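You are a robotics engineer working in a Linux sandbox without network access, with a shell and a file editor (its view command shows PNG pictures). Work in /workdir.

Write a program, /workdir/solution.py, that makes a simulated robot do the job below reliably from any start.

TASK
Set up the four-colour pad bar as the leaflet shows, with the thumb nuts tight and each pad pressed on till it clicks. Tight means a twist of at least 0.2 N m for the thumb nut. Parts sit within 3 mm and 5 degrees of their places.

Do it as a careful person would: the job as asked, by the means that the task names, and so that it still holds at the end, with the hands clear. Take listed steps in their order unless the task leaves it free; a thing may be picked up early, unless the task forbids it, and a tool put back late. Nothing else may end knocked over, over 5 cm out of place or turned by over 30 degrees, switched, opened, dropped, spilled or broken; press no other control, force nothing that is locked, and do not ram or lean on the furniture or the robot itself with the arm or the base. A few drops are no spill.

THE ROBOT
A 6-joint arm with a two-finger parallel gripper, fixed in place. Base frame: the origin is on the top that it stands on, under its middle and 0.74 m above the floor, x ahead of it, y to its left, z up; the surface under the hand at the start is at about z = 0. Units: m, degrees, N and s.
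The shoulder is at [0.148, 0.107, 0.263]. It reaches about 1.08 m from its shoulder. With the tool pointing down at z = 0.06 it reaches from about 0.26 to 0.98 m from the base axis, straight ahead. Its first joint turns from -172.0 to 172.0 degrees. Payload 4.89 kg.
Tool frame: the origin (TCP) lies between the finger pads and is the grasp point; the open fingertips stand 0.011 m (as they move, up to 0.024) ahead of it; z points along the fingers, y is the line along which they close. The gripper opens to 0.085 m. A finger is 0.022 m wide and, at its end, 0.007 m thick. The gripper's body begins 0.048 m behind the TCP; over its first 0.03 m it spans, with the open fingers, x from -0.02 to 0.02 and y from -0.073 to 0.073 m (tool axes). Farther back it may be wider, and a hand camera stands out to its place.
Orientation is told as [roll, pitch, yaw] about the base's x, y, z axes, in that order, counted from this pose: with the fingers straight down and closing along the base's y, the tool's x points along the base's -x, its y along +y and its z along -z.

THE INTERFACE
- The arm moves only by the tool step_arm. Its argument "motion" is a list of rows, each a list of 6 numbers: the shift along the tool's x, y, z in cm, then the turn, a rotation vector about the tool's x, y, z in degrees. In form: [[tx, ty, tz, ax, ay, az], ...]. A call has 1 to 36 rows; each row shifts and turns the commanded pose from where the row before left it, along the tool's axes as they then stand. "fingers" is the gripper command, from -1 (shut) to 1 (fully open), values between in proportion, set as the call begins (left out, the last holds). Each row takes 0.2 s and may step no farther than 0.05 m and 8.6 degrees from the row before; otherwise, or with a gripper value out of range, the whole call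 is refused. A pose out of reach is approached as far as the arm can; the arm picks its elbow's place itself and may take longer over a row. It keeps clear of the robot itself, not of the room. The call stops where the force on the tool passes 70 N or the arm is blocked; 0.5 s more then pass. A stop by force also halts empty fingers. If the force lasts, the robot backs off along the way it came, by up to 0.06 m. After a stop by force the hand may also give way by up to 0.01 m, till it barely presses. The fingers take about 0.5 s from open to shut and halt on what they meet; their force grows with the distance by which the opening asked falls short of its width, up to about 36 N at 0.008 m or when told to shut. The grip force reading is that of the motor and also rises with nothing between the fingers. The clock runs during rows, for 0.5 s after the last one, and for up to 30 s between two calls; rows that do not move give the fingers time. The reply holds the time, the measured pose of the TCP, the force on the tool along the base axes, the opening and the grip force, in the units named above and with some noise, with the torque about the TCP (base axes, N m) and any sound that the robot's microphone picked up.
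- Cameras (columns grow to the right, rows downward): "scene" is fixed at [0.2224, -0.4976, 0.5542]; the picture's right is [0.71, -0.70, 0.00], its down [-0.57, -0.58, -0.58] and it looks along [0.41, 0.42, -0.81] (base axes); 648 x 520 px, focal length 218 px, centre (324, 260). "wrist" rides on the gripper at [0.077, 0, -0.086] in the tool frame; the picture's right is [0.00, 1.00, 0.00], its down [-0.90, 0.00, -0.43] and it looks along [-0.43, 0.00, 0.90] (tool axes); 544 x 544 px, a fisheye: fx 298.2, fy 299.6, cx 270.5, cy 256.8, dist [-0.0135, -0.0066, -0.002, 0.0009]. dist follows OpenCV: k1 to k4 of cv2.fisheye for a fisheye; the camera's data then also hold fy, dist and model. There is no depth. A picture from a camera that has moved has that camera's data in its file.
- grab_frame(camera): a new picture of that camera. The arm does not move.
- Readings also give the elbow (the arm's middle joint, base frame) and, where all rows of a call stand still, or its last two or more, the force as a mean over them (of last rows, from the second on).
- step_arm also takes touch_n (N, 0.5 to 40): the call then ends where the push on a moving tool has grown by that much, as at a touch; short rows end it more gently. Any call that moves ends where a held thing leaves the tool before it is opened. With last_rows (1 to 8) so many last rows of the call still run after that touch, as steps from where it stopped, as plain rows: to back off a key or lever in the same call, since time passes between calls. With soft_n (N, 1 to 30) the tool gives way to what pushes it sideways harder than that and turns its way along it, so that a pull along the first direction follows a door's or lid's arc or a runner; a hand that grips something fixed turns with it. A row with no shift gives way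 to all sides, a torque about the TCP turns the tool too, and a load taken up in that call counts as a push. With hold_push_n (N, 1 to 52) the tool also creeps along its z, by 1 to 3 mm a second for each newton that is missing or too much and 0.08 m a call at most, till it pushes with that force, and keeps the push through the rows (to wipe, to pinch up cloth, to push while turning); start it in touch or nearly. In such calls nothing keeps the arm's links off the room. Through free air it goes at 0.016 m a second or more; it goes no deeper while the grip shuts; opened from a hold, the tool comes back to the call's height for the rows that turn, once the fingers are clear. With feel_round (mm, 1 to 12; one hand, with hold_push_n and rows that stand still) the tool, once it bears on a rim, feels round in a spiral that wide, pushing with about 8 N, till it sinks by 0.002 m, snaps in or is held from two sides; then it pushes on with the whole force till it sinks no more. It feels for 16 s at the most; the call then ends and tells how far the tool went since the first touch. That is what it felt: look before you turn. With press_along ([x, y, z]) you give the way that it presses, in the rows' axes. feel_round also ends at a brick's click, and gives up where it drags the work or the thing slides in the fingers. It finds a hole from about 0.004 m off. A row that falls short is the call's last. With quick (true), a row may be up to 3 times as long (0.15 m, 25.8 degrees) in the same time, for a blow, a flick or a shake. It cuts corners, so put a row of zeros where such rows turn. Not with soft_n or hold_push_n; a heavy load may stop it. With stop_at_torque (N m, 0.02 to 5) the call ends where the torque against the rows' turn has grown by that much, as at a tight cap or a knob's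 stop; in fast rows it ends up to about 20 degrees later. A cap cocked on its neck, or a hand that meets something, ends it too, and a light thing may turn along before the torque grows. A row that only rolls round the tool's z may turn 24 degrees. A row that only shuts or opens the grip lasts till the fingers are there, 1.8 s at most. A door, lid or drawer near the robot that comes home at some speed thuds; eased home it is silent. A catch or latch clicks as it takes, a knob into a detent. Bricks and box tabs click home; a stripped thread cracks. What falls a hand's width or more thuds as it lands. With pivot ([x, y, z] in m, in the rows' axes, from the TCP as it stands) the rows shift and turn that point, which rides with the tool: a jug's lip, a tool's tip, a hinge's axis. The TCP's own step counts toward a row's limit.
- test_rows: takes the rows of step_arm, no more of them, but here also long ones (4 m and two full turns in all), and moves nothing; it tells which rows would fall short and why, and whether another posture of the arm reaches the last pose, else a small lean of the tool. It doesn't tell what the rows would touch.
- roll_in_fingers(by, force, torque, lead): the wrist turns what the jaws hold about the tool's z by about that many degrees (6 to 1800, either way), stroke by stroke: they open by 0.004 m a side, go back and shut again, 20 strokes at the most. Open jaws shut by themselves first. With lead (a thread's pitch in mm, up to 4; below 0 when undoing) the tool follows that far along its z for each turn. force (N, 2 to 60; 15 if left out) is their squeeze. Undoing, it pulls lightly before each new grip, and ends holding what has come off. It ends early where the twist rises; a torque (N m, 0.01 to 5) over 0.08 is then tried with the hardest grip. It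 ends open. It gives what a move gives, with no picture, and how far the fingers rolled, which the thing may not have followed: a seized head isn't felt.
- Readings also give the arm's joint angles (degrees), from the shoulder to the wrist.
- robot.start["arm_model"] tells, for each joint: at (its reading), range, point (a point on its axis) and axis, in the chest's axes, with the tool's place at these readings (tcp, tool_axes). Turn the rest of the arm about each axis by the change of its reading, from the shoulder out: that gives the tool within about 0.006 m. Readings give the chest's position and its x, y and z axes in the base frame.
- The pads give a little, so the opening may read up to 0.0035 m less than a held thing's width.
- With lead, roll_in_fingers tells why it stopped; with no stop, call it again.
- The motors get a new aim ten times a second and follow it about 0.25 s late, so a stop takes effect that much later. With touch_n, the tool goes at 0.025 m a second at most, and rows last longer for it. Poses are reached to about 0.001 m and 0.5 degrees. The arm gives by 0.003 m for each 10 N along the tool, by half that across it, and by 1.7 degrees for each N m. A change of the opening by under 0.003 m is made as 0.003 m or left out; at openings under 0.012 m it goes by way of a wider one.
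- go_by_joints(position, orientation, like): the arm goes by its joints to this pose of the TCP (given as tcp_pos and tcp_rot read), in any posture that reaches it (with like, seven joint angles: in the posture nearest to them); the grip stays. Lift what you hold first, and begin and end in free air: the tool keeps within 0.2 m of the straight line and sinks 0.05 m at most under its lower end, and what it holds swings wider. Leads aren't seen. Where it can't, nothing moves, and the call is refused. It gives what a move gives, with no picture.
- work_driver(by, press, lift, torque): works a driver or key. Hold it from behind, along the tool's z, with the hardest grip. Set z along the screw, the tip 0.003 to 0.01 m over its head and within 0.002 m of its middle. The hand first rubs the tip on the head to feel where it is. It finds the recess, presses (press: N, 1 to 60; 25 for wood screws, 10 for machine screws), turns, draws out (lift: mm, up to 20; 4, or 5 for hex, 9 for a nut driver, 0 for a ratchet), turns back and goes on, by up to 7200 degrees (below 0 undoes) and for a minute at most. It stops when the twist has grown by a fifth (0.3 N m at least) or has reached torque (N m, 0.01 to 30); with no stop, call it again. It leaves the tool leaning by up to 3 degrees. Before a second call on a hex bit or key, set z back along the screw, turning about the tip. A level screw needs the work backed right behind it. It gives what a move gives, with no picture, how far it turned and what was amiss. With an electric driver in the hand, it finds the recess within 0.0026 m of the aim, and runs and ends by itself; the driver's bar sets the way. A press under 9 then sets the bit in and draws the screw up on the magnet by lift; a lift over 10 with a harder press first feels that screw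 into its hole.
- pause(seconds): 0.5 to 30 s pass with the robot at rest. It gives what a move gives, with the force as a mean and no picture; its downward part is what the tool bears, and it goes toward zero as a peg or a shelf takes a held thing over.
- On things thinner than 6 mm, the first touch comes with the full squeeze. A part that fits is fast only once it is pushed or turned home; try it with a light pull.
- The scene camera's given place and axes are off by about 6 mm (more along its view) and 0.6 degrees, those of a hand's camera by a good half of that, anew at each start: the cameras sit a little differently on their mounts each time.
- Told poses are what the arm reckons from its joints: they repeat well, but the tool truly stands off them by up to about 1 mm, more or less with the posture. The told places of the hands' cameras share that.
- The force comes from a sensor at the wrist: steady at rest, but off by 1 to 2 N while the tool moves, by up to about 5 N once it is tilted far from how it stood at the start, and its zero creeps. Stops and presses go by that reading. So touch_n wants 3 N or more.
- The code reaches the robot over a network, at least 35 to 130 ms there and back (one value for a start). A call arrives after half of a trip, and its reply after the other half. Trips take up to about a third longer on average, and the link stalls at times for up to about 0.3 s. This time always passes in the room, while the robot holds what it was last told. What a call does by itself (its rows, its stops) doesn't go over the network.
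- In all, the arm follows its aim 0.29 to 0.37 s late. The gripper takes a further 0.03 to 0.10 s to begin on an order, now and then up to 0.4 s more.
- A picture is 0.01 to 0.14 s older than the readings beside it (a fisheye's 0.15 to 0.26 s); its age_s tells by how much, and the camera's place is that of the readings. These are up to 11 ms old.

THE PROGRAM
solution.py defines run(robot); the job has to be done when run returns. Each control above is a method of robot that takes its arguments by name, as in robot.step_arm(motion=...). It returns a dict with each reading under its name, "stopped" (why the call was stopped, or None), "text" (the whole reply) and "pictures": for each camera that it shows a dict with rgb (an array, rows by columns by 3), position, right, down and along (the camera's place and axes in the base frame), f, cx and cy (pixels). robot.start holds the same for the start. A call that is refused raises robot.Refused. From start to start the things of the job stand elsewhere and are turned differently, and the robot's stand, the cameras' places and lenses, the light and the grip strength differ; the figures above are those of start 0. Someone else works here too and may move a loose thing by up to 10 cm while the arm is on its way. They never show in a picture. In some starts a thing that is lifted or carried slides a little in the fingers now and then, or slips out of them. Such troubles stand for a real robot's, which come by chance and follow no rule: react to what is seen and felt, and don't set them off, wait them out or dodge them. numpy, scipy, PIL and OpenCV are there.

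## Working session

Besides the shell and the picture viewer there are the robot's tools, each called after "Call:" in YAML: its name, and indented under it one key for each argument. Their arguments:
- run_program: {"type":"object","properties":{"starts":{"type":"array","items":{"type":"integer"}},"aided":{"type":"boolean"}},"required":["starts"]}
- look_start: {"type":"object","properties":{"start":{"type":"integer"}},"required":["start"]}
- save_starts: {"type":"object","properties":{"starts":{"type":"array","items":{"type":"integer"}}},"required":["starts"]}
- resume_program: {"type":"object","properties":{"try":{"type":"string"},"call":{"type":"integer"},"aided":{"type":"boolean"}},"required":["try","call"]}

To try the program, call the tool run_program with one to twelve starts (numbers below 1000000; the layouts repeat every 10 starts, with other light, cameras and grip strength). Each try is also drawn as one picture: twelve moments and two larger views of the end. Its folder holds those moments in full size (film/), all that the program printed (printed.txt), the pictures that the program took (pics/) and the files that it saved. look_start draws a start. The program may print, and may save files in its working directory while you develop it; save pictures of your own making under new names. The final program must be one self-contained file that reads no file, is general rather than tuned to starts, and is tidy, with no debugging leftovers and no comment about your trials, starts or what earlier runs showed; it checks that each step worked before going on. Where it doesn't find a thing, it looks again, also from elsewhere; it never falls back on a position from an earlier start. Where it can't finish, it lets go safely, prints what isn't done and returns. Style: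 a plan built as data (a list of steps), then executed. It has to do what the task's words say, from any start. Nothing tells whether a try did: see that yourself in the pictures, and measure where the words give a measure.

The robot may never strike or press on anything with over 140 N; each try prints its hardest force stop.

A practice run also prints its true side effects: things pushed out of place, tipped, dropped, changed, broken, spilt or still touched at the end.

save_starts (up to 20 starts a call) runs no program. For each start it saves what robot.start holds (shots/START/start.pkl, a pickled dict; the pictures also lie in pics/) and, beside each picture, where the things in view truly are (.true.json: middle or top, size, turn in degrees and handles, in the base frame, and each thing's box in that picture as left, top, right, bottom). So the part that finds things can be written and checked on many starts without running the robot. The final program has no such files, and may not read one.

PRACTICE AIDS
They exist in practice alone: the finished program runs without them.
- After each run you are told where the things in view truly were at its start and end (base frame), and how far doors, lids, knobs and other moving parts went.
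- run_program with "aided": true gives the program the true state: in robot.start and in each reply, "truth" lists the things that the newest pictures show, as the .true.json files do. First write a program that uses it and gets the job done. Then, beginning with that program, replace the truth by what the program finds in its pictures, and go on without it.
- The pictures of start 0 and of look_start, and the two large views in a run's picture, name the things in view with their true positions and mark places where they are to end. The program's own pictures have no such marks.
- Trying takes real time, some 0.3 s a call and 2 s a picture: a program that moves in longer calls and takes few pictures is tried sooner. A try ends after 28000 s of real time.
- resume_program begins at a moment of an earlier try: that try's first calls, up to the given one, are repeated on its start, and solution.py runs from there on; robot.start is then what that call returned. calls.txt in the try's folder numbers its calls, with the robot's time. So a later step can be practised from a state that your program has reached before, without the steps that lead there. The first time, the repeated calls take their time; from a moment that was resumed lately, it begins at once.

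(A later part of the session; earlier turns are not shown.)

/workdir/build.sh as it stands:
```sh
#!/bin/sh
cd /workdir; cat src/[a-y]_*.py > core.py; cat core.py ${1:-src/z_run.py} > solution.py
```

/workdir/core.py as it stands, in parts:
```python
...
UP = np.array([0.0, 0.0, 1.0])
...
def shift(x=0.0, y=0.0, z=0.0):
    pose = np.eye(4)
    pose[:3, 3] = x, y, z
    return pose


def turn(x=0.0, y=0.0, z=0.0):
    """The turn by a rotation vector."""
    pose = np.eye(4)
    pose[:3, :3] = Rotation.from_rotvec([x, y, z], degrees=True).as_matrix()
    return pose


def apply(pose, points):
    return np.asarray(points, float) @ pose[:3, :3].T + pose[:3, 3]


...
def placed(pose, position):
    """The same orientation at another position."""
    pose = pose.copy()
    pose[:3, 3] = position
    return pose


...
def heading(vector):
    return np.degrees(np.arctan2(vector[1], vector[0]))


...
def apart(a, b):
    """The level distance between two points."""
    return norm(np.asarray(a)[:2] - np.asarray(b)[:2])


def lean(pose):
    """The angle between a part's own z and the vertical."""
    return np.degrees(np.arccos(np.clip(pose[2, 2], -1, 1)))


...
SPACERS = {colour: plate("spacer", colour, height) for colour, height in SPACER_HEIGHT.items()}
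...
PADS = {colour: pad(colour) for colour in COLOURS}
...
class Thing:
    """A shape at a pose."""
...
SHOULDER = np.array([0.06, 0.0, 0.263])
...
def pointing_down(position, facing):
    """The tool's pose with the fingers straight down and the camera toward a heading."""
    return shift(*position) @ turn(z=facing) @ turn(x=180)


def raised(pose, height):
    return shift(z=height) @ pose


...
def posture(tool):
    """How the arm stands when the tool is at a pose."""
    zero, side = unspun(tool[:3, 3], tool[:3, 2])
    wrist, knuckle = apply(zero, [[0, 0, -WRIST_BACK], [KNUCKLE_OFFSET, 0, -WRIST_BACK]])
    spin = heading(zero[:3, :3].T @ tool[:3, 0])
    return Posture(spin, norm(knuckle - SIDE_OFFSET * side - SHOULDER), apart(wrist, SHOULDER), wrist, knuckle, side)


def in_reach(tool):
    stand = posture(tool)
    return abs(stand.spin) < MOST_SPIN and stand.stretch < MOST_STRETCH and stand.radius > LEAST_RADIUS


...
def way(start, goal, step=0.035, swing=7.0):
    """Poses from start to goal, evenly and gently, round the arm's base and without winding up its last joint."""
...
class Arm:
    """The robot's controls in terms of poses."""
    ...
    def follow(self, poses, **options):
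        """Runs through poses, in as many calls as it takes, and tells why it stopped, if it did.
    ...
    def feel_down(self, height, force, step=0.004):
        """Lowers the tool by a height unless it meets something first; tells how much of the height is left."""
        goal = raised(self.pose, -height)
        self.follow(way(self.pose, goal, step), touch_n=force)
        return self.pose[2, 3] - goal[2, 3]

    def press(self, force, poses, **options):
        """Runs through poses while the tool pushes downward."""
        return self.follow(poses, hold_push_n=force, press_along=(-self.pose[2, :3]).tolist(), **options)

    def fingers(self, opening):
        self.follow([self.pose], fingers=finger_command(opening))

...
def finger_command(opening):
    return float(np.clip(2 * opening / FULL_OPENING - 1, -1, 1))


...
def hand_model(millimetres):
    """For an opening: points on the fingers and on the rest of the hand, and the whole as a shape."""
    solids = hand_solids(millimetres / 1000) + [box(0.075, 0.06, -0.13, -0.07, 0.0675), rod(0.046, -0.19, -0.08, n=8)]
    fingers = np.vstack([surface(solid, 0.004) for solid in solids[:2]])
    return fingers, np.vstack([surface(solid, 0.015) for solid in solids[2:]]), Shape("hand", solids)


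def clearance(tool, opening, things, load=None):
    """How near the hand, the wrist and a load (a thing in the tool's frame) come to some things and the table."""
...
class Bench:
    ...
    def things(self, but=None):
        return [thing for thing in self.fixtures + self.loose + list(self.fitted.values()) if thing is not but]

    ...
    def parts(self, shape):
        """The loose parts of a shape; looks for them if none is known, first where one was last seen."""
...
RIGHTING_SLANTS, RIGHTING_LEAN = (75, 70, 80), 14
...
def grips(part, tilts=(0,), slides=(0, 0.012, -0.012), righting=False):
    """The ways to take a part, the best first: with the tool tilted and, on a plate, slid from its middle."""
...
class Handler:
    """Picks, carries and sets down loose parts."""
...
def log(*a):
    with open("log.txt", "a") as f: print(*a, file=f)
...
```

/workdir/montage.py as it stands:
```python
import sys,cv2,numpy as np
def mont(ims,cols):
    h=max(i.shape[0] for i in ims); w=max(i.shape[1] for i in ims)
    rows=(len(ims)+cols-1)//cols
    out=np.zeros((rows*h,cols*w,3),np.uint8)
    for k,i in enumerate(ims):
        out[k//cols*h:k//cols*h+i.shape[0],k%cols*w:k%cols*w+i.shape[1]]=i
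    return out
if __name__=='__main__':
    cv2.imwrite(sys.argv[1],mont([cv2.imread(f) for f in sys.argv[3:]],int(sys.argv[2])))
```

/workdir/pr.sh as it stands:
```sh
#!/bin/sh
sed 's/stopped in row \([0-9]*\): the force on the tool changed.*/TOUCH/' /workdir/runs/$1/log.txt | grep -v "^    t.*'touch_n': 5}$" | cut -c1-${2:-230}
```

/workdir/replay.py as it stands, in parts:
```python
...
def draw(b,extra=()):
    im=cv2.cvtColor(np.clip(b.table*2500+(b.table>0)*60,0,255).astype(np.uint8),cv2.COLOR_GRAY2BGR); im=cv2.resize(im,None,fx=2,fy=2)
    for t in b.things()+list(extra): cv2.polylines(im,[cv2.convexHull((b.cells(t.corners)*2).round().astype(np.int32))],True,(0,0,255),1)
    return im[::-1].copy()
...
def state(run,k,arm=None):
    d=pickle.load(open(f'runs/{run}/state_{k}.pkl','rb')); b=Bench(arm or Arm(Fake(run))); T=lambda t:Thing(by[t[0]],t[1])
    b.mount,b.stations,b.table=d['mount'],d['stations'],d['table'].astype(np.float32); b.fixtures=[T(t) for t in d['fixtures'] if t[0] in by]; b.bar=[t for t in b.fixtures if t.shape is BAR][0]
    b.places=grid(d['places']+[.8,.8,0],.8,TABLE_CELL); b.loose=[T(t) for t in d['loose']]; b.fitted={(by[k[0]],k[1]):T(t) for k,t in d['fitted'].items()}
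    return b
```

```bash
cd /workdir && grep -v "^    t\|agree" runs/019_start0/log.txt | cut -c1-200
```

```text
---- 0 0.004 4 8
above [0.3592, -0.1681, 0.0406] [0.2, -0.5, 0.0] [0.37, -0.8, -0.05] gap 0.0 28.8 None
felt [0.3598, -0.1689, 0.0325] [-0.1, -0.7, 0.5] None gap 0.0 29.2 stopped in row 5: the force on the tool changed by as much as was aske
drawn [0.3893, -0.1885, 0.0319] [-2.4, 1.4, 8.1] [-1.96, 0.44, 7.33] gap 0.0 26.0 None
---- 0 0.004 4 8
above [0.3889, -0.1879, 0.0402] [0.1, -1.3, 0.2] [0.33, -1.18, 0.02] gap 0.0 29.3 None
felt [0.3895, -0.1877, 0.0321] [-0.5, -0.7, 1.1] None gap 0.0 28.2 stopped in row 5: the force on the tool changed by as much as was aske
drawn [0.3601, -0.1686, 0.0319] [1.1, -1.3, 10.3] [1.73, -1.87, 8.4] gap 0.0 25.5 None
---- 0 0.0015 3 5
above [0.3598, -0.1684, 0.0407] [-0.2, -1.1, 0.3] [0.11, -1.12, 0.18] gap 0.0 28.7 None
felt [0.3603, -0.1687, 0.032] [-0.1, -1.0, 0.5] None gap 0.0 28.6 stopped in row 9: the force on the tool changed by as much as was aske
drawn [0.3627, -0.1702, 0.0322] [0.1, -0.7, 0.5] None gap 0.0 29.2 stopped in row 6: the force on the tool passed its limit at 70 N (the 
---- 0 0.0015 3 5
above [0.3626, -0.1703, 0.0409] [-0.2, -0.4, 0.2] [0.21, -0.65, 0.1] gap 0.0 28.6 None
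felt [0.3628, -0.17, 0.0318] [-0.2, -0.8, 0.4] None gap 0.0 29.0 stopped in row 9: the force on the tool changed by as much as was aske
drawn [0.3325, -0.1506, 0.0321] [0.4, -1.0, 6.6] [0.62, -0.75, 6.19] gap 0.0 26.1 None
---- 0.014 0.004 4 8
above [0.3322, -0.1503, 0.0404] [0.3, -0.6, -0.2] [0.4, -0.88, -0.11] gap 0.014 0.0 None
felt [0.3324, -0.1508, 0.0326] [-0.9, 0.2, 1.0] None gap 0.014 0.0 stopped in row 5: the force on the tool changed by as much as was aske
drawn [0.3337, -0.1513, 0.034] [0.6, -0.8, 3.2] None gap 0.014 0.0 stopped in row 5: the force on the tool passed its limit at 70 N (the 
---- 0.014 0.004 4 8
above [0.3334, -0.1509, 0.0406] [0.4, -0.9, 0.2] [0.6, -0.93, 0.12] gap 0.014 0.0 None
felt [0.3337, -0.1513, 0.0326] [1.1, -1.0, 0.7] None gap 0.014 0.0 stopped in row 5: the force on the tool changed by as much as was aske
drawn [0.3252, -0.1463, 0.0323] [1.2, -0.8, 10.6] None gap 0.014 0.1 stopped in row 7: the force on the tool passed its limit at 70 N (the 
---- 0.014 0.0015 3 5
above [0.3256, -0.1464, 0.0402] [0.5, -1.3, 0.0] [0.62, -1.34, 0.03] gap 0.014 0.1 None
felt [0.3256, -0.1464, 0.0325] [-0.4, -1.3, 0.6] None gap 0.014 0.5 stopped in row 8: the force on the tool changed by as much as was aske
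drawn [0.3511, -0.1638, 0.0322] [-1.1, 1.2, 6.6] None gap 0.014 0.1 stopped in row 9: the force on the tool passed its limit at 70 N (the 
---- 0.014 0.0015 3 5
above [0.3508, -0.1635, 0.0403] [-0.1, -0.9, 0.8] [0.18, -1.06, 0.65] gap 0.014 0.1 None
felt [0.351, -0.1638, 0.0323] [-0.8, -1.5, 1.5] None gap 0.014 0.0 stopped in row 9: the force on the tool changed by as much as was aske
drawn [0.3201, -0.1441, 0.0326] [0.2, -1.2, -0.4] [0.6, -0.77, 5.31] gap 0.014 0.4 None
---- 0.024 0.002 3 8
above [0.3203, -0.1442, 0.0396] [0.2, 0.0, -0.1] [0.22, -0.69, 0.07] gap 0.0239 0.0 None
felt [0.3207, -0.1446, 0.032] [0.4, -0.2, 1.3] None gap 0.0239 0.0 stopped in row 7: the force on the tool changed by as much as was aske
drawn [0.3434, -0.1589, 0.0322] [-0.2, -0.7, 0.6] None gap 0.0239 0.1 stopped in row 9: the force on the tool passed its limit at 70 N (the 
---- 0.024 0.002 3 8
above [0.3434, -0.1587, 0.0401] [-0.2, -0.8, 0.8] [0.2, -0.99, 0.61] gap 0.0239 0.0 None
felt [0.3433, -0.1586, 0.0321] [-0.5, -1.0, 0.6] None gap 0.0239 0.3 stopped in row 7: the force on the tool changed by as much as was aske
drawn [0.3136, -0.1395, 0.0319] [1.2, -0.6, 5.8] [1.48, -1.23, 7.07] gap 0.0239 0.4 None
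---- 0.006 0.002 3 8
above [0.3136, -0.139, 0.0401] [0.6, -0.5, 0.0] [0.85, -0.9, 0.11] gap 0.0059 0.0 None
felt [0.3139, -0.1393, 0.0322] [0.4, -0.3, 0.6] None gap 0.0059 0.1 stopped in row 7: the force on the tool changed by as much as was aske
drawn [0.3162, -0.1408, 0.0329] [0.6, -1.4, 0.7] None gap 0.0059 0.1 stopped in row 6: the force on the tool passed its limit at 70 N (the 
---- 0.006 0.002 3 8
above [0.3156, -0.1404, 0.0402] [0.3, -1.0, -0.7] [0.65, -1.41, -0.12] gap 0.0059 0.0 None
felt [0.3156, -0.1402, 0.0323] [0.5, -0.7, 0.7] None gap 0.0059 0.0 stopped in row 7: the force on the tool changed by as much as was aske
drawn [0.3071, -0.1357, 0.0322] [0.7, -1.8, 2.1] None gap 0.0059 0.1 None
```

```bash
cd /workdir && cat > x1.py <<'E'

def run(robot):
    arm = Arm(robot)
    part = Thing(SPACERS["green"], shift(0.35935, -0.16822) @ turn(z=heading([-0.66181, 0.74967])))
    def last(tag):
        r = arm.reply
        log(tag, r["tcp_pos"], r["wrist_force"], r.get("mean force"), "gap", r["finger_gap"], r["grasp_force"], str(r.get("stopped"))[:70])
    base = pointing_down(apply(part.pose, [-0.02, 0, 0.008 + 0.0242]), heading(arm.pose[:, 0]))
    for opening, step, touch, push in ((0, 0.004, 4, 8),) * 4 + ((0.014, 0.004, 4, 8),) * 3:
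        for repeat in range(2):
            log("----", opening, step, touch, push)
            arm.follow(way(arm.pose, raised(base, 0.03)), fingers=finger_command(opening))
            arm.fingers(opening)
            arm.follow(way(arm.pose, raised(base, 0.008)))
            arm.feel_down(0.018, touch, step)
            last("felt")
            start = arm.pose
            move = np.array([0.03, -0.02, 0]) * (1 - 2 * repeat)
            arm.press(push, [start] * 3 + way(start, shift(*move) @ start, 0.012))
            last("drawn")
            base = shift(*(arm.pose - start)[:2, 3]) @ base
            arm.follow(way(arm.pose, raised(arm.pose, 0.02)))
E
./build.sh x1.py
```

```text
(no output)
```

Call:
resume_program:
  try: "018_start0"
  call: 63

```text
start 0: the program ran to its end; ended at 228 s after 84 calls; force stops 10, the hardest at 70 N; side effects: none; picture: runs/020_start0/film.png
truly, at the start (base frame, m): spacer block middle [0.359, -0.168, 0.004], turned -139.0 degrees; pad holder middle [0.586, -0.753, 0.009], turned -54.0 degrees; spacer block middle [0.19, -0.323, 0.01], turned -162.0 degrees; pad holder middle [0.698, -0.443, 0.009], turned -148.0 degrees; spacer block middle [0.212, -0.19, 0.006], turned -68.0 degrees; pad holder middle [0.725, -0.794, 0.009], turned 158.0 degrees; spacer block middle [0.292, -0.256, 0.008], turned 138.0 degrees; pad holder middle [0.698, -0.642, 0.009], turned 94.0 degrees; thumb nut middle [0.363, -0.535, 0.007], turned -11.0 degrees; silicone pad middle [0.472, -0.325, 0.02], turned 4.0 degrees; thumb nut middle [0.522, -0.386, 0.007], turned 141.0 degrees; silicone pad middle [0.311, -0.625, 0.022], turned -145.0 degrees; thumb nut middle [0.418, -0.607, 0.007], turned 137.0 degrees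; silicone pad middle [0.247, -0.544, 0.026], turned -43.0 degrees; thumb nut middle [0.436, -0.551, 0.007], turned 36.0 degrees; silicone pad middle [0.571, -0.578, 0.024], turned 42.0 degrees
truly, at the end (base frame, m): spacer block middle [0.297, -0.125, 0.004], turned -142.0 degrees; pad holder middle [0.586, -0.753, 0.009], turned -54.0 degrees; spacer block middle [0.19, -0.323, 0.01], turned -162.0 degrees; pad holder middle [0.698, -0.443, 0.009], turned -148.0 degrees; spacer block middle [0.212, -0.19, 0.006], turned -68.0 degrees; pad holder middle [0.725, -0.794, 0.009], turned 158.0 degrees; spacer block middle [0.292, -0.256, 0.008], turned 138.0 degrees; pad holder middle [0.698, -0.642, 0.009], turned 94.0 degrees; thumb nut middle [0.363, -0.535, 0.007], turned -11.0 degrees; silicone pad middle [0.472, -0.325, 0.02], turned 4.0 degrees; thumb nut middle [0.522, -0.386, 0.007], turned 141.0 degrees; silicone pad middle [0.311, -0.625, 0.022], turned -145.0 degrees; thumb nut middle [0.418, -0.607, 0.007], turned 137.0 degrees; silicone pad middle [0.247, -0.544, 0.026], turned -43.0 degrees; thumb nut middle [0.436, -0.551, 0.007], turned 36.0 degrees; silicone pad middle [0.571, -0.578, 0.024], turned 42.0 degrees
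```

```bash
cd /workdir && grep -v "^    t\|agree" runs/020_start0/log.txt | cut -c1-200
```

```text
---- 0 0.004 4 8
felt [0.3726, -0.1834, 0.0318] [-0.2, -1.6, 1.5] None gap 0.0 28.5 stopped in row 5: the force on the tool changed by as much as was aske
drawn [0.4027, -0.2039, 0.0321] [-1.0, -0.1, 6.9] [-1.27, -0.29, 7.08] gap 0.0 26.0 None
---- 0 0.004 4 8
felt [0.4028, -0.2035, 0.0321] [-0.4, -0.3, 0.8] None gap 0.0 29.3 stopped in row 5: the force on the tool changed by as much as was aske
drawn [0.3729, -0.1829, 0.0322] [-1.0, -0.5, 0.6] [-0.03, -0.23, 10.92] gap 0.0 28.5 stopped in row 10: the force on the tool passed its limit at 70 N (the
---- 0 0.004 4 8
felt [0.3728, -0.1831, 0.0319] [0.3, -0.9, 2.7] None gap 0.0 26.0 stopped in row 5: the force on the tool changed by as much as was aske
drawn [0.4034, -0.2037, 0.0319] [-1.3, -0.1, 7.0] [-1.25, 0.05, 7.17] gap 0.0 26.3 None
---- 0 0.004 4 8
felt [0.4027, -0.2042, 0.032] [-0.3, -1.2, 0.4] None gap 0.0 25.9 stopped in row 5: the force on the tool changed by as much as was aske
drawn [0.3736, -0.184, 0.0326] [-0.3, 0.1, 0.8] [1.07, -1.21, 11.95] gap 0.0 28.2 stopped in row 10: the force on the tool passed its limit at 70 N (the
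---- 0 0.004 4 8
felt [0.3743, -0.1844, 0.032] [-0.3, -0.5, 1.1] None gap 0.0 25.5 stopped in row 5: the force on the tool changed by as much as was aske
drawn [0.3766, -0.1857, 0.0321] [0.4, -1.1, 1.6] None gap 0.0 26.3 stopped in row 6: the force on the tool passed its limit at 70 N (the 
---- 0 0.004 4 8
felt [0.3761, -0.1852, 0.032] [0.2, -1.1, 0.8] None gap 0.0 26.2 stopped in row 5: the force on the tool changed by as much as was aske
drawn [0.3757, -0.1851, 0.032] [0.7, -0.3, 2.6] None gap 0.0 25.8 stopped in row 5: the force on the tool passed its limit at 70 N (the 
---- 0 0.004 4 8
felt [0.376, -0.1854, 0.0319] [0.0, -0.6, 1.1] None gap 0.0 25.8 stopped in row 5: the force on the tool changed by as much as was aske
drawn [0.4057, -0.2056, 0.032] [-2.8, -1.0, 7.6] [-2.53, -0.61, 7.53] gap 0.0 25.8 None
---- 0 0.004 4 8
felt [0.4059, -0.2051, 0.0319] [0.7, -1.5, 1.1] None gap 0.0 25.5 stopped in row 5: the force on the tool changed by as much as was aske
drawn [0.376, -0.1861, 0.032] [1.0, -2.3, 5.2] [0.35, -1.28, 7.35] gap 0.0 25.7 None
---- 0.014 0.004 4 8
felt [0.376, -0.186, 0.0324] [-0.7, -1.3, 0.8] None gap 0.014 0.0 stopped in row 5: the force on the tool changed by as much as was aske
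drawn [0.3805, -0.1889, 0.0327] [1.5, -0.3, 0.2] None gap 0.014 0.1 stopped in row 6: the force on the tool passed its limit at 70 N (the 
---- 0.014 0.004 4 8
felt [0.3805, -0.1888, 0.0322] [-0.3, -0.8, 0.9] None gap 0.014 0.0 stopped in row 5: the force on the tool changed by as much as was aske
drawn [0.35, -0.1687, 0.0327] [-0.6, -0.4, 0.3] [-0.33, -0.2, 9.45] gap 0.014 0.0 None
---- 0.014 0.004 4 8
felt [0.3503, -0.1689, 0.0325] [0.2, -0.4, 1.0] None gap 0.014 0.0 stopped in row 5: the force on the tool changed by as much as was aske
drawn [0.3585, -0.1748, 0.0322] [-0.6, 0.4, 6.6] None gap 0.014 0.2 stopped in row 7: the force on the tool passed its limit at 70 N (the 
---- 0.014 0.004 4 8
felt [0.3584, -0.1749, 0.0324] [0.7, -0.9, 0.9] None gap 0.014 0.0 stopped in row 5: the force on the tool changed by as much as was aske
drawn [0.3291, -0.1557, 0.0324] [0.1, -1.0, -0.4] [-0.54, -0.24, 11.06] gap 0.014 0.0 stopped in row 10: the force on the tool passed its limit at 70 N (the
---- 0.014 0.004 4 8
felt [0.3288, -0.1551, 0.0326] [0.2, -0.1, -0.6] None gap 0.014 0.0 stopped in row 5: the force on the tool passed its limit at 70 N (the 
drawn [0.3329, -0.1575, 0.0329] [0.6, -1.4, 1.1] None gap 0.014 0.0 stopped in row 6: the force on the tool passed its limit at 70 N (the 
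---- 0.014 0.004 4 8
felt [0.3329, -0.1581, 0.0325] [1.4, -3.0, -1.1] None gap 0.014 0.5 stopped in row 5: the force on the tool changed by as much as was aske
drawn [0.3319, -0.157, 0.0348] [1.3, -0.9, 3.5] None gap 0.014 0.0 stopped in row 6: the force on the tool passed its limit at 70 N (the 
```

```bash
cd /workdir && cat > x1.py <<'E'

def run(robot):
    arm = Arm(robot)
    top = np.array([0.35935, -0.16822, 0.008])
    def last(tag):
        r = arm.reply
        log(tag, r["tcp_pos"], r["wrist_force"], r.get("mean force"), "gap", r["finger_gap"], r["grasp_force"], str(r.get("stopped"))[:70])
    for tilt, spin, push in ((25, 90, 8), (25, 180, 8), (25, 135, 8), (12, 135, 8), (0, 135, 3)):
        for repeat in range(6):
            log("----", tilt, spin, push)
            tool = turn(z=heading(top - SHOULDER)) @ turn(y=-tilt) @ turn(z=spin) @ turn(x=180)
            tips = apply(tool, hand_model(0)[0])
            base = placed(tool, top - tips[tips[:, 2] < tips[:, 2].min() + 1e-4].mean(0))
            if not repeat:
                arm.follow(way(arm.pose, raised(base, 0.04)), fingers=finger_command(0))
            arm.follow(way(arm.pose, raised(base, 0.008)))
            arm.feel_down(0.018, 4 if push > 4 else 3)
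            last("felt")
            start = arm.pose
            move = np.array([0.03, -0.02, 0]) * (1 - 2 * (repeat % 2))
            arm.press(push, [start] * 3 + way(start, shift(*move) @ start, 0.012))
            last("drawn")
            top[:2] += (arm.pose - start)[:2, 3]
            arm.follow(way(arm.pose, raised(arm.pose, 0.012)))
        arm.follow(way(arm.pose, raised(arm.pose, 0.03)))
E
./build.sh x1.py
```

```text
(no output)
```

Call:
resume_program:
  try: "018_start0"
  call: 63

```text
start 0: the program ran to its end; ended at 274 s after 130 calls; force stops 4, the hardest at 70 N; side effects: none; picture: runs/021_start0/film.png
truly, at the start (base frame, m): spacer block middle [0.359, -0.168, 0.004], turned -139.0 degrees; pad holder middle [0.586, -0.753, 0.009], turned -54.0 degrees; spacer block middle [0.19, -0.323, 0.01], turned -162.0 degrees; pad holder middle [0.698, -0.443, 0.009], turned -148.0 degrees; spacer block middle [0.212, -0.19, 0.006], turned -68.0 degrees; pad holder middle [0.725, -0.794, 0.009], turned 158.0 degrees; spacer block middle [0.292, -0.256, 0.008], turned 138.0 degrees; pad holder middle [0.698, -0.642, 0.009], turned 94.0 degrees; thumb nut middle [0.363, -0.535, 0.007], turned -11.0 degrees; silicone pad middle [0.472, -0.325, 0.02], turned 4.0 degrees; thumb nut middle [0.522, -0.386, 0.007], turned 141.0 degrees; silicone pad middle [0.311, -0.625, 0.022], turned -145.0 degrees; thumb nut middle [0.418, -0.607, 0.007], turned 137.0 degrees; silicone pad middle [0.247, -0.544, 0.026], turned -43.0 degrees; thumb nut middle [0.436, -0.551, 0.007], turned 36.0 degrees; silicone pad middle [0.571, -0.578, 0.024], turned 42.0 degrees
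truly, at the end (base frame, m): spacer block middle [0.294, -0.093, 0.004], turned -148.0 degrees; pad holder middle [0.586, -0.753, 0.009], turned -54.0 degrees; spacer block middle [0.19, -0.323, 0.01], turned -162.0 degrees; pad holder middle [0.698, -0.443, 0.009], turned -148.0 degrees; spacer block middle [0.212, -0.19, 0.006], turned -68.0 degrees; pad holder middle [0.725, -0.794, 0.009], turned 158.0 degrees; spacer block middle [0.292, -0.256, 0.008], turned 138.0 degrees; pad holder middle [0.698, -0.642, 0.009], turned 94.0 degrees; thumb nut middle [0.363, -0.535, 0.007], turned -11.0 degrees; silicone pad middle [0.472, -0.325, 0.02], turned 4.0 degrees; thumb nut middle [0.522, -0.386, 0.007], turned 141.0 degrees; silicone pad middle [0.311, -0.625, 0.022], turned -145.0 degrees; thumb nut middle [0.418, -0.607, 0.007], turned 137.0 degrees; silicone pad middle [0.247, -0.544, 0.026], turned -43.0 degrees; thumb nut middle [0.436, -0.551, 0.007], turned 36.0 degrees; silicone pad middle [0.571, -0.578, 0.024], turned 42.0 degrees
```

```bash
cd /workdir && grep -v "^    t\|agree" runs/021_start0/log.txt | sed 's/stopped in row//; s/the force on the tool changed.*/T/; s/the force on the tool passed.*/SPIKE/' | cut -c1-120 | paste - - - | cut -c1-220
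```

```text
---- 25 90 8	felt [0.3582, -0.1666, 0.0694] [0.3, -0.3, 0.1] None gap 0.0 28.9 None	drawn [0.3582, -0.1666, 0.0694] [0.1, -0.5, 0.0] None gap 0.0 29.1 None
---- 25 90 8	felt [0.3584, -0.1665, 0.0784] [-0.8, -1.4, 0.5] None gap 0.0 28.8 None	drawn [0.3584, -0.1665, 0.0785] [-0.5, -1.5, 0.3] None gap 0.0 28.7 None
---- 25 90 8	felt [0.3583, -0.1661, 0.0881] [0.4, -0.7, -0.3] None gap 0.0 28.8 None	drawn [0.3583, -0.1662, 0.0881] [0.5, -0.9, -0.2] None gap 0.0 28.4 None
---- 25 90 8	felt [0.3579, -0.1659, 0.0959] [0.2, -1.1, -0.6] None gap 0.0 29.0 None	drawn [0.3579, -0.1659, 0.0959] [0.2, -1.1, -0.7] None gap 0.0 29.0 None
---- 25 90 8	felt [0.3577, -0.1658, 0.1043] [0.0, -1.0, 1.0] None gap 0.0 29.0 None	drawn [0.3577, -0.1658, 0.1043] [0.2, -1.0, 0.9] None gap 0.0 29.4 None
---- 25 90 8	felt [0.3581, -0.1657, 0.1118] [0.4, -0.5, 0.2] None gap 0.0 29.0 None	drawn [0.3581, -0.1657, 0.1118] [0.4, -0.6, 0.1] None gap 0.0 29.2 None
---- 25 180 8	felt [0.358, -0.166, 0.1325] [0.9, -0.4, 0.8] None gap 0.0 28.8 None	drawn [0.358, -0.166, 0.1325] [1.0, -0.6, 0.6] None gap 0.0 28.8 None
---- 25 180 8	felt [0.3584, -0.1663, 0.1372] [0.8, -0.4, 0.7] None gap 0.0 29.2 None	drawn [0.3584, -0.1663, 0.1372] [0.6, -0.4, 0.8] None gap 0.0 28.4 None
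---- 25 180 8	felt [0.358, -0.1659, 0.1416] [-0.6, -1.1, 0.6] None gap 0.0 29.0 None	drawn [0.358, -0.1659, 0.1416] [-0.5, -1.3, 0.4] None gap 0.0 29.2 None
---- 25 180 8	felt [0.358, -0.1659, 0.1452] [0.4, -0.6, 0.3] None gap 0.0 29.2 None	drawn [0.358, -0.1659, 0.1452] [0.1, -0.5, 0.2] None gap 0.0 29.1 None
---- 25 180 8	felt [0.3582, -0.1661, 0.1487] [0.3, -0.4, 1.1] None gap 0.0 28.6 None	drawn [0.358, -0.1661, 0.1478] [0.1, -0.5, 0.8] None gap 0.0 29.2 None
---- 25 180 8	felt [0.358, -0.1659, 0.1518] [0.5, -0.9, 0.5] None gap 0.0 29.2 None	drawn [0.358, -0.1659, 0.1518] [0.5, -0.8, 0.5] None gap 0.0 29.0 None
---- 25 135 8	felt [0.3578, -0.167, 0.1617] [0.3, -0.9, 0.0] None gap 0.0 29.0 None	drawn [0.3578, -0.167, 0.1617] [0.2, -0.7, 0.3] None gap 0.0 29.0 None
---- 25 135 8	felt [0.358, -0.1672, 0.1637] [0.4, -0.8, 0.5] None gap 0.0 29.2 None	drawn [0.358, -0.1672, 0.1637] [0.3, -0.7, 0.5] None gap 0.0 29.1 None
---- 25 135 8	felt [0.3582, -0.1674, 0.1651] [1.2, -0.2, 0.5] None gap 0.0 28.6 None	drawn [0.3582, -0.1674, 0.1651] [1.1, -0.4, 0.6] None gap 0.0 28.5 None
---- 25 135 8	felt [0.3583, -0.1676, 0.1673] [0.3, -0.7, 0.8] None gap 0.0 28.6 None	drawn [0.3583, -0.1678, 0.1663] [0.4, -0.4, 0.5] None gap 0.0 28.5 None
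---- 25 135 8	felt [0.3584, -0.1682, 0.1677] [0.0, -1.0, 0.7] None gap 0.0 28.9 None	drawn [0.3584, -0.1682, 0.1678] [0.1, -1.0, 0.6] None gap 0.0 28.6 None
---- 25 135 8	felt [0.3582, -0.1681, 0.1698] [0.3, -0.3, 1.1] None gap 0.0 28.6 None	drawn [0.3588, -0.1687, 0.1689] [-0.2, -0.5, 1.2] None gap 0.0 28.9 None
---- 12 135 8	felt [0.3649, -0.1754, 0.0336] [0.5, -0.5, 0.8] None gap 0.0 28.9  6: T	drawn [0.3699, -0.1788, 0.0338] [1.6, -0.4, 2.5] None gap 0.0 0.0  6: SPIKE
---- 12 135 8	felt [0.37, -0.179, 0.034] [0.1, -0.8, 0.4] None gap 0.0 0.1  5: T	drawn [0.3504, -0.1655, 0.0335] [1.9, -2.9, 6.3] None gap 0.0 0.1 None
---- 12 135 8	felt [0.3499, -0.1653, 0.034] [0.2, -1.8, 0.9] None gap 0.0 0.2  4: T	drawn [0.3702, -0.1793, 0.0341] [-1.1, 0.6, -0.5] None gap 0.0 0.1  9: SPIKE
---- 12 135 8	felt [0.3708, -0.18, 0.0338] [0.0, -1.1, 0.7] None gap 0.0 0.0  5: T	drawn [0.3498, -0.1651, 0.0335] [2.1, -2.0, 6.6] None gap 0.0 0.1 None
---- 12 135 8	felt [0.3493, -0.165, 0.0338] [0.6, -1.4, 0.1] None gap 0.0 0.0  5: T	drawn [0.3798, -0.1855, 0.0337] [1.3, -1.5, 2.4] [-0.69, -0.49, 7.69] gap 0.0 0.1 None
---- 12 135 8	felt [0.3792, -0.1854, 0.0341] [0.5, 0.1, 0.7] None gap 0.0 0.1  5: T	drawn [0.3495, -0.1648, 0.034] [0.3, 0.4, 13.3] [-0.63, -0.98, 8.88] gap 0.0 0.0 None
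---- 0 135 3	felt [0.3444, -0.1577, 0.0322] [2.2, -2.0, 5.1] None gap 0.0 0.9  5: T	drawn [0.3746, -0.1782, 0.03] [-0.7, -0.3, -0.8] [-0.48, -0.44, -0.6] gap 0.0 0.0 None
---- 0 135 3	felt [0.3742, -0.1779, 0.0241] [-0.6, -1.0, 1.9] None gap 0.0 0.1  7: T	drawn [0.3444, -0.1582, 0.0241] [2.2, -2.4, 3.2] [1.81, -1.98, 3.1] gap 0.0 0.0 None
---- 0 135 3	felt [0.3445, -0.1581, 0.024] [-2.8, 2.6, 13.8] None gap 0.0 0.1  7: T	drawn [0.355, -0.1648, 0.0241] [0.0, -0.4, 0.0] None gap 0.0 0.0  7: SPIKE
---- 0 135 3	felt [0.3547, -0.1647, 0.024] [-0.2, -0.7, 0.8] [-0.71, 0.99, 4.55] gap 0.0 0.0  8: T	drawn [0.3249, -0.145, 0.0241] [2.6, -1.8, 3.7] [2.34, -1.7, 3.65] gap 0.0 0.1 None
---- 0 135 3	felt [0.325, -0.1452, 0.0245] [0.8, -1.4, 1.0] None gap 0.0 0.0  7: T	drawn [0.3549, -0.1651, 0.0241] [0.1, 0.2, 1.8] [-0.52, 0.07, 1.43] gap 0.0 0.0 None
---- 0 135 3	felt [0.3549, -0.1652, 0.0241] [0.1, -0.7, 0.1] None gap 0.0 0.0  7: T	drawn [0.3253, -0.1454, 0.024] [1.8, -1.5, 3.6] [1.5, -1.48, 3.68] gap 0.0 0.2 None
```

```bash
cd /workdir && cat > x1.py <<'E'

def run(robot):
    arm = Arm(robot)
    top = np.array([0.35935, -0.16822, 0.008])
    def last(tag):
        r = arm.reply
        log(tag, r["tcp_pos"], r["wrist_force"], r.get("mean force"), "gap", r["finger_gap"], r["grasp_force"], str(r.get("stopped"))[:70])
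    for tilt, spin, push in ((25, 90, 8), (25, 180, 8), (40, 90, 8), (40, 180, 8), (15, 90, 8)):
        for repeat in range(6):
            log("----", tilt, spin, push)
            tool = turn(z=heading(top - SHOULDER) + 180) @ turn(y=-tilt) @ turn(z=spin) @ turn(x=180)
            tips = apply(tool, hand_model(0)[0])
            base = placed(tool, top - tips[tips[:, 2] < tips[:, 2].min() + 1e-4].mean(0))
            if not in_reach(base):
                base = base @ turn(z=180)
            if not repeat:
                arm.follow(way(arm.pose, raised(base, 0.04)), fingers=finger_command(0))
            arm.follow(way(arm.pose, raised(base, 0.008)), fingers=finger_command(0))
            arm.feel_down(0.018, 4 if push > 4 else 3)
            last("felt")
            start = arm.pose
            move = np.array([0.03, -0.02, 0]) * (1 - 2 * (repeat % 2))
            arm.press(push, [start] * 3 + way(start, shift(*move) @ start, 0.012))
            last("drawn")
            top[:2] += (arm.pose - start)[:2, 3]
            arm.follow(way(arm.pose, raised(arm.pose, 0.012)))
        arm.follow(way(arm.pose, raised(arm.pose, 0.03)))
E
./build.sh x1.py
```

```text
(no output)
```

Call:
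resume_program:
  try: "018_start0"
  call: 63

```text
start 0: the program ran to its end; ended at 348 s after 132 calls; force stops 0; side effects: none; picture: runs/022_start0/film.png
truly, at the start (base frame, m): spacer block middle [0.359, -0.168, 0.004], turned -139.0 degrees; pad holder middle [0.586, -0.753, 0.009], turned -54.0 degrees; spacer block middle [0.19, -0.323, 0.01], turned -162.0 degrees; pad holder middle [0.698, -0.443, 0.009], turned -148.0 degrees; spacer block middle [0.212, -0.19, 0.006], turned -68.0 degrees; pad holder middle [0.725, -0.794, 0.009], turned 158.0 degrees; spacer block middle [0.292, -0.256, 0.008], turned 138.0 degrees; pad holder middle [0.698, -0.642, 0.009], turned 94.0 degrees; thumb nut middle [0.363, -0.535, 0.007], turned -11.0 degrees; silicone pad middle [0.472, -0.325, 0.02], turned 4.0 degrees; thumb nut middle [0.522, -0.386, 0.007], turned 141.0 degrees; silicone pad middle [0.311, -0.625, 0.022], turned -145.0 degrees; thumb nut middle [0.418, -0.607, 0.007], turned 137.0 degrees; silicone pad middle [0.247, -0.544, 0.026], turned -43.0 degrees; thumb nut middle [0.436, -0.551, 0.007], turned 36.0 degrees; silicone pad middle [0.571, -0.578, 0.024], turned 42.0 degrees
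truly, at the end (base frame, m): spacer block middle [0.338, -0.165, 0.004], turned -139.0 degrees; pad holder middle [0.586, -0.753, 0.009], turned -54.0 degrees; spacer block middle [0.19, -0.323, 0.01], turned -162.0 degrees; pad holder middle [0.698, -0.443, 0.009], turned -148.0 degrees; spacer block middle [0.212, -0.19, 0.006], turned -68.0 degrees; pad holder middle [0.725, -0.794, 0.009], turned 158.0 degrees; spacer block middle [0.292, -0.256, 0.008], turned 138.0 degrees; pad holder middle [0.698, -0.642, 0.009], turned 94.0 degrees; thumb nut middle [0.363, -0.535, 0.007], turned -11.0 degrees; silicone pad middle [0.472, -0.325, 0.02], turned 4.0 degrees; thumb nut middle [0.522, -0.386, 0.007], turned 141.0 degrees; silicone pad middle [0.311, -0.625, 0.022], turned -145.0 degrees; thumb nut middle [0.418, -0.607, 0.007], turned 137.0 degrees; silicone pad middle [0.247, -0.544, 0.026], turned -43.0 degrees; thumb nut middle [0.436, -0.551, 0.007], turned 36.0 degrees; silicone pad middle [0.571, -0.578, 0.024], turned 42.0 degrees
```

```bash
cd /workdir && grep -v "^    t\|agree" runs/022_start0/log.txt | sed 's/stopped in row//; s/the force on the tool changed.*/T/; s/the force on the tool passed.*/SPIKE/' | cut -c1-120 | paste - - - | cut -c1-220
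```

```text
---- 25 90 8	felt [0.3614, -0.1731, 0.0314] [-0.2, -1.0, 0.9] None gap 0.0 28.8  5: T	drawn [0.3911, -0.1931, 0.0315] [-3.5, 1.1, 9.6] [-2.81, 0.83, 8.18] gap 0.0 28.6 None
---- 25 90 8	felt [0.3915, -0.1929, 0.0315] [-0.2, -1.7, 0.9] None gap 0.0 29.4  6: T	drawn [0.3612, -0.1732, 0.0315] [-0.1, -2.6, 10.5] [1.03, -2.39, 9.41] gap 0.0 29.0 None
---- 25 90 8	felt [0.3611, -0.173, 0.0314] [0.2, -1.7, 0.5] None gap 0.0 29.1  5: T	drawn [0.3911, -0.1933, 0.0315] [-3.5, 1.3, 10.6] [-2.63, 0.95, 8.77] gap 0.0 28.8 None
---- 25 90 8	felt [0.3914, -0.1934, 0.0315] [0.0, -1.4, 0.6] None gap 0.0 29.1  6: T	drawn [0.3625, -0.1743, 0.0314] [3.2, -2.2, 8.3] [3.05, -2.37, 8.69] gap 0.0 29.5 None
---- 25 90 8	felt [0.3624, -0.1746, 0.0316] [-0.4, -0.6, 0.4] None gap 0.0 29.3  5: T	drawn [0.3927, -0.1939, 0.0314] [-2.1, 1.9, 9.9] [-2.19, 1.32, 9.18] gap 0.0 28.8 None
---- 25 90 8	felt [0.3923, -0.1936, 0.0314] [-0.1, -2.0, -0.1] None gap 0.0 28.9  5: T	drawn [0.3632, -0.1744, 0.0314] [2.3, -3.5, 6.3] [2.69, -3.16, 8.11] gap 0.0 28.9 None
---- 25 180 8	felt [0.3614, -0.1698, 0.0345] [0.0, -1.1, -0.1] None gap 0.0 28.9  5: T	drawn [0.3909, -0.1896, 0.0343] [-3.4, 1.9, 11.2] [-3.27, 1.23, 9.51] gap 0.0 25.6 None
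---- 25 180 8	felt [0.3906, -0.1894, 0.0343] [0.1, -0.7, 1.1] None gap 0.0 25.7  5: T	drawn [0.362, -0.1697, 0.034] [1.5, -1.0, 10.8] [1.59, -1.86, 7.79] gap 0.0 25.8 None
---- 25 180 8	felt [0.3615, -0.1706, 0.0341] [0.0, -1.2, -0.1] None gap 0.0 29.1  5: T	drawn [0.3916, -0.1903, 0.0343] [-2.5, -0.8, 8.1] [-1.83, -0.56, 7.94] gap 0.0 26.5 None
---- 25 180 8	felt [0.3916, -0.19, 0.0343] [-0.2, -1.4, 0.4] None gap 0.0 26.2  5: T	drawn [0.3629, -0.1708, 0.0342] [3.0, -2.8, 8.9] [2.71, -2.83, 8.8] gap 0.0 25.7 None
---- 25 180 8	felt [0.3626, -0.1706, 0.0344] [-0.7, -1.2, 0.4] None gap 0.0 29.2  5: T	drawn [0.3933, -0.1914, 0.0343] [0.0, -0.7, 7.2] [-0.53, -0.71, 7.6] gap 0.0 25.8 None
---- 25 180 8	felt [0.3928, -0.191, 0.0343] [-0.2, -0.6, -0.1] None gap 0.0 25.3  5: T	drawn [0.3646, -0.1716, 0.0343] [3.0, -0.7, 7.9] [2.45, -1.19, 8.5] gap 0.0 25.9 None
---- 40 90 8	felt [0.3721, -0.1791, 0.0291] [-0.6, -1.7, -0.1] None gap 0.0 28.4  6: T	drawn [0.4013, -0.1994, 0.0291] [-4.1, 1.3, 10.1] [-3.64, 1.02, 9.11] gap 0.0 29.2 None
---- 40 90 8	felt [0.4024, -0.1993, 0.0291] [-0.4, -1.1, -0.2] None gap 0.0 28.4  6: T	drawn [0.3731, -0.1799, 0.0293] [2.6, -2.6, 8.2] [2.43, -2.72, 8.2] gap 0.0 29.4 None
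---- 40 90 8	felt [0.3727, -0.1793, 0.0292] [-0.4, -2.4, -0.2] None gap 0.0 28.6  6: T	drawn [0.4019, -0.1994, 0.0292] [-2.9, 0.7, 7.6] [-3.19, 0.52, 7.9] gap 0.0 28.8 None
---- 40 90 8	felt [0.402, -0.1997, 0.0294] [-1.0, -1.7, -0.4] None gap 0.0 29.5  6: T	drawn [0.3733, -0.1803, 0.0292] [2.8, -3.1, 8.9] [2.63, -3.15, 9.02] gap 0.0 28.9 None
---- 40 90 8	felt [0.3738, -0.1807, 0.0292] [0.2, -1.5, -0.3] None gap 0.0 28.6  6: T	drawn [0.4029, -0.2003, 0.0292] [-3.1, -0.1, 6.6] [-2.83, -0.05, 7.38] gap 0.0 29.4 None
---- 40 90 8	felt [0.4034, -0.1999, 0.0294] [-0.8, -1.2, 0.1] None gap 0.0 28.9  6: T	drawn [0.3744, -0.1811, 0.0292] [3.3, -2.2, 8.7] [2.99, -2.48, 8.57] gap 0.0 28.7 None
---- 40 180 8	felt [0.3727, -0.1772, 0.0333] [-1.1, -0.8, -0.6] None gap 0.0 29.2  5: T	drawn [0.4026, -0.1969, 0.0334] [-2.7, 1.1, 8.9] [-2.37, 0.65, 7.74] gap 0.0 25.8 None
---- 40 180 8	felt [0.4032, -0.1971, 0.0335] [0.1, -1.1, -1.0] None gap 0.0 26.5  5: T	drawn [0.3737, -0.1776, 0.0335] [1.6, -3.3, 6.1] [1.99, -3.09, 8.03] gap 0.0 26.2 None
---- 40 180 8	felt [0.3731, -0.1771, 0.0334] [-0.4, -1.5, 0.1] None gap 0.0 25.6  5: T	drawn [0.4033, -0.1973, 0.0334] [-2.4, 1.0, 9.9] [-2.23, 0.54, 8.9] gap 0.0 25.7 None
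---- 40 180 8	felt [0.4036, -0.1978, 0.0334] [-0.7, -1.7, 0.1] None gap 0.0 25.8  5: T	drawn [0.3746, -0.1785, 0.0333] [2.0, -1.6, 6.8] [2.35, -1.98, 8.37] gap 0.0 25.6 None
---- 40 180 8	felt [0.374, -0.1779, 0.0336] [-0.1, -1.5, -0.3] None gap 0.0 26.2  5: T	drawn [0.4039, -0.1982, 0.0334] [-2.2, 0.5, 9.3] [-2.05, 0.34, 7.93] gap 0.0 25.8 None
---- 40 180 8	felt [0.4041, -0.1985, 0.0334] [-0.1, -1.4, -0.1] None gap 0.0 26.1  5: T	drawn [0.375, -0.1784, 0.0333] [2.7, -2.1, 6.7] [2.66, -2.52, 8.1] gap 0.0 25.8 None
---- 15 90 8	felt [0.3662, -0.1772, 0.0321] [-0.4, -0.7, 0.8] None gap 0.0 28.6  5: T	drawn [0.3963, -0.1965, 0.0321] [-2.0, 1.5, 7.7] [-1.78, 1.31, 7.54] gap 0.0 28.9 None
---- 15 90 8	felt [0.3959, -0.1963, 0.0323] [-0.6, -1.3, 0.2] None gap 0.0 28.8  5: T	drawn [0.3674, -0.1773, 0.0321] [2.5, -1.9, 8.3] [2.06, -1.81, 8.58] gap 0.0 29.4 None
---- 15 90 8	felt [0.3671, -0.1783, 0.0321] [-0.4, -0.7, 1.0] None gap 0.0 29.4  5: T	drawn [0.3973, -0.1985, 0.0321] [-2.7, 0.7, 6.8] [-2.8, 0.78, 7.96] gap 0.0 29.1 None
---- 15 90 8	felt [0.3983, -0.1967, 0.032] [-0.3, -1.0, 0.7] None gap 0.0 28.5  5: T	drawn [0.3696, -0.1779, 0.0321] [2.8, -1.4, 7.7] [2.45, -1.68, 7.7] gap 0.0 28.9 None
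---- 15 90 8	felt [0.3694, -0.1788, 0.0321] [-0.8, -1.1, 1.4] None gap 0.0 28.7  5: T	drawn [0.3985, -0.1992, 0.032] [-3.5, 0.5, 6.8] [-3.6, 0.93, 7.91] gap 0.0 28.9 None
---- 15 90 8	felt [0.3997, -0.1988, 0.0323] [-0.5, -0.4, 0.8] None gap 0.0 29.4  5: T	drawn [0.3707, -0.1793, 0.032] [1.7, -1.1, 8.5] [1.93, -1.19, 8.51] gap 0.0 29.1 None
```

```bash
cd /workdir && tail -32 runs/018_start13/calls.txt | tr '\n' ';'; echo; for s in 3 9; do grep -n "== green pad" -A14 runs/018_start$s/log.txt | cut -c1-200 | head -24; done; grep -n "== red pad" -A22 runs/018_start8/log.txt | cut -c1-260 | head -40
```

```text
104 127.0 s test_rows;105 127.1 s test_rows;106 127.3 s test_rows;107 127.4 s test_rows;108 127.6 s test_rows;109 127.7 s test_rows;110 127.9 s test_rows;111 128.0 s test_rows;112 128.2 s test_rows;113 128.8 s test_rows;114 129.1 s test_rows;115 129.2 s test_rows;116 129.4 s test_rows;117 129.4 s test_rows;118 129.6 s test_rows;119 129.7 s test_rows;120 129.9 s test_rows;121 130.1 s test_rows;122 130.2 s test_rows;123 131.1 s test_rows;124 131.2 s test_rows;125 131.3 s test_rows;126 131.4 s test_rows;127 131.5 s test_rows;128 131.6 s test_rows;129 131.7 s test_rows;130 131.8 s test_rows;131 131.9 s test_rows;132 132.1 s test_rows;133 132.5 s test_rows;134 138.0 s step_arm;135 138.0 s grab_frame;
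156:  . == green pad green 1327.0
157-  . RELOCATE green pad [ 0.21 -0.51  0.02] False tilt 180.0 2.035
158-  . look green pad [-0.06 -0.05  0.  ] 0.884 1.0
159-  . gripped [ 0.25  1.43 -0.19] 0.575 0.885 0.039
160-    t1348 [0.1989, -0.4813, 0.0318] F [-0.5 -0.3  1.1] T [0.07, -0.07, 0.01] gap 0.0387 22.9 {'touch_n': 4} TOUCH
161-  . RELOCATE green pad [ 0.2  -0.5   0.02] False tilt 180.0 2.023
162-  . look green pad [-3.58 -0.81  0.  ] 0.81 1.0
163-  . gripped [0.54 1.77 0.3 ] 0.646 0.89 0.038
164-    t1370 [0.1992, -0.4804, 0.0326] F [-1.4 -0.6  1. ] T [0.08, -0.17, 0.0] gap 0.0381 22.1 {'touch_n': 4} TOUCH
165-  . RELOCATE green pad [ 0.2  -0.5   0.02] False tilt 180.0 2.023
166-  . look green pad [ 3.36 -0.43  0.  ] 0.898 1.0
167-  . gripped [ 0.02 -2.19  0.19] 0.586 0.874 0.038
168-    t1392 [0.2003, -0.4801, 0.0326] F [-0.5  0.3  0.8] T [-0.04, -0.06, -0.01] gap 0.0384 21.3 {'touch_n': 4} TOUCH
169-  . RELOCATE green pad [ 0.2  -0.5   0.02] False tilt 180.0 2.023
170-  . look green pad [ 1.5  -0.01  0.  ] 0.782 1.0
--
182:  . == green pad green 1461.6
183-  . RELOCATE green pad [ 0.2  -0.5   0.02] False tilt 180.0 2.023
184-  . look green pad [ 2.91 -0.66  0.  ] 0.912 1.0
185-  . gripped [0.12 1.62 0.2 ] 0.642 0.906 0.038
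186-    t1482 [0.1987, -0.48, 0.0322] F [-1.6 -1.   0.8] T [0.14, -0.17, 0.0] gap 0.0384 21.7 {'touch_n': 4} TOUCH
187-  . RELOCATE green pad [ 0.2  -0.5   0.02] False tilt 180.0 2.024
188-  . look green pad [ 0.12 -0.54  0.  ] 0.796 1.0
189-  . gripped [ 0.58  2.13 -0.25] 0.63 0.901 0.038
137:  . == green pad green 1192.2
138-  . RELOCATE green pad [ 0.56 -0.68  0.02] False tilt 180.0 2.013
139-  . look green pad [ 0.31 -0.58  0.  ] 0.929 1.0
140-  . gripped [ 0.01 -1.54  0.41] 0.664 0.902 0.039
141-    t1214 [0.5199, -0.6498, 0.0325] F [-0.3  0.1  1.6] T [-0.03, -0.03, 0.04] gap 0.0389 22.5 {'touch_n': 4} TOUCH
142-  . RELOCATE green pad [ 0.53 -0.67  0.02] False tilt 180.0 2.011
143-  . look green pad [-3.31 -1.88  0.  ] 0.771 1.0
144-  . gripped [-0.46  1.51  0.59] 0.719 0.91 0.039
145-    t1236 [0.5198, -0.6491, 0.0329] F [-0.4 -0.2  1.3] T [0.01, -0.05, 0.03] gap 0.0389 16.7 {'touch_n': 4} TOUCH
146-  . RELOCATE green pad [ 0.53 -0.67  0.02] False tilt 180.0 2.011
147-  . look green pad [2.48 0.71 0.  ] 0.943 1.0
148-  . gripped [-0.25  0.91  0.13] 0.548 0.919 0.038
149-    t1257 [0.5197, -0.6491, 0.0324] F [-0.2  0.1  1.2] T [-0.06, -0.02, 0.03] gap 0.0383 22.4 {'touch_n': 4} TOUCH
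150-  . RELOCATE green pad [ 0.53 -0.67  0.02] False tilt 180.0 2.011
151-  . look green pad [-0.06 -0.72  0.  ] 0.793 1.0
--
163:  . == green pad green 1326.8
164-  . RELOCATE green pad [ 0.53 -0.67  0.02] False tilt 180.0 2.011
165-  . look green pad [ 0.79 -0.08  0.  ] 0.804 1.0
166-  . gripped [-0.75  1.73 -0.02] 0.669 0.908 0.039
167-    t1346 [0.5191, -0.6488, 0.0321] F [-0.2  0.1  1.2] T [-0.04, -0.02, 0.05] gap 0.0389 17.6 {'touch_n': 4} TOUCH
168-  . RELOCATE green pad [ 0.53 -0.67  0.02] False tilt 180.0 2.011
169-  . look green pad [0.76 0.14 0.  ] 0.807 1.0
170-  . gripped [-0.62  1.98  0.15] 0.677 0.908 0.039
191:  . == red pad red 1350.6
192-  . look red pad [-0.32 -0.34  0.  ] 0.904 1.0
193-  . gripped [ 0.05  0.08 -0.38] 0.905 1.0 0.044
194-    t1367 [0.356, -0.5513, 0.1103] F [-0.7  0.7  0.5] T [-0.08, -0.1, -0.01] gap 0.0323 0.0 {} stopped in row 11: the held thing left the tool; the commanded pose is now the measured one
195-  . agree [-10.9    0.05   0.02] [ 0.27 -0.12 -5.82]
196-  . SETBACK stopped in row 11: the held thing left the tool; the commanded pose is now the measured one
197:  . == red pad red 1367.2
198-  . SETBACK there is no way to grip the red pad
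199:  . == red pad red 1377.8
200-  . SETBACK there is no way to grip the red pad
201:  . == red pad red 1377.8
202-  . SETBACK there is no way to grip the red pad
203:  . == red pad red 1377.8
204-  . SETBACK there is no way to grip the red pad
205:  . == red pad red 1377.8
206-  . SETBACK there is no way to grip the red pad
```

```bash
cd /workdir && cat > w4.py <<'E'
from replay import *
from montage import mont
core.log=print
ims=[]
for run in ('018_start3','018_start9'):
    b=state(run,12); b.arm.pose=pointing_down(b.bar.middle+0.15*UP,0); b.arm.gap=0.058
    b.arm.can_go=lambda *g: True
    h=Handler(b.arm,b); part=b.parts(PADS['green'])[0]
    print(run,part.middle,heading(part.pose[:,2]),'bearing',heading(part.middle-SHOULDER),'r',apart(part.middle,SHOULDER),lean(part.pose))
    gs=grips(part,RIGHTING_SLANTS,righting=True)
    for g in gs: print('  ',round(lean(g.tool)),heading(g.tool[:,2]).round(),g.opening,round(g.cost,2),'clear',round(clearance(g.tool,g.opening,b.things(part)),4), [ (t.shape.name, round(clearance(g.tool,g.opening,[t]),3)) for t in b.things(part) if clearance(g.tool,g.opening,[t])<0.005], posture(g.tool).radius.round(3))
    ims.append(draw(b))
cv2.imwrite('v/a.png',mont(ims,2))
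E
python w4.py
```

```text
018_start3 [ 0.21 -0.51  0.02] -75.23279807539431 bearing -74.01417166975354 r 0.5309319374860284 96.99999999999999
018_start9 [ 0.56 -0.68  0.02] -58.04859524157783 bearing -53.7481221257376 r 0.8390909763746824 96.99999999999999
```

```bash
cd /workdir && ls runs/018_start8/pics | tail -8; tail -25 runs/018_start8/calls.txt | tr '\n' ';'; python - <<'E'
import cv2,glob
from montage import mont
fs=sorted(glob.glob('runs/018_start8/pics/*_wrist.png'))[-3:]
ims=[cv2.imread(f) for f in fs]
f=sorted(glob.glob('runs/018_start8/film/*'))
print(f)
ims+= [cv2.resize(cv2.imread(x),(544,544)) for x in f[-3:]]
cv2.imwrite('v/a.png',mont(ims,3))
E
```

```text
531_wrist.json
531_wrist.png
538_wrist.json
538_wrist.png
541_wrist.json
541_wrist.png
544_wrist.json
544_wrist.png
467 1349.2 s step_arm;468 1349.2 s test_rows;469 1350.6 s step_arm;470 1350.7 s grab_frame;471 1351.2 s test_rows;472 1351.4 s test_rows;473 1354.9 s step_arm;474 1355.0 s grab_frame;475 1356.7 s step_arm;476 1360.8 s step_arm;477 1362.4 s step_arm;478 1362.5 s grab_frame;479 1364.1 s step_arm;480 1364.3 s test_rows;481 1367.2 s step_arm;482 1368.5 s step_arm;483 1368.6 s test_rows;484 1371.4 s step_arm;485 1371.4 s grab_frame;486 1371.9 s test_rows;487 1377.8 s step_arm;488 1377.9 s grab_frame;489 1380.7 s test_rows;490 1387.0 s step_arm;491 1387.1 s grab_frame;['runs/018_start8/film/00_0s.png', 'runs/018_start8/film/01_42s.png', 'runs/018_start8/film/02_70s.png', 'runs/018_start8/film/03_116s.png', 'runs/018_start8/film/04_175s.png', 'runs/018_start8/film/05_251s.png', 'runs/018_start8/film/06_314s.png', 'runs/018_start8/film/07_441s.png', 'runs/018_start8/film/08_748s.png', 'runs/018_start8/film/09_1080s.png', 'runs/018_start8/film/10_1228s.png', 'runs/018_start8/film/11_1387s.png']
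```

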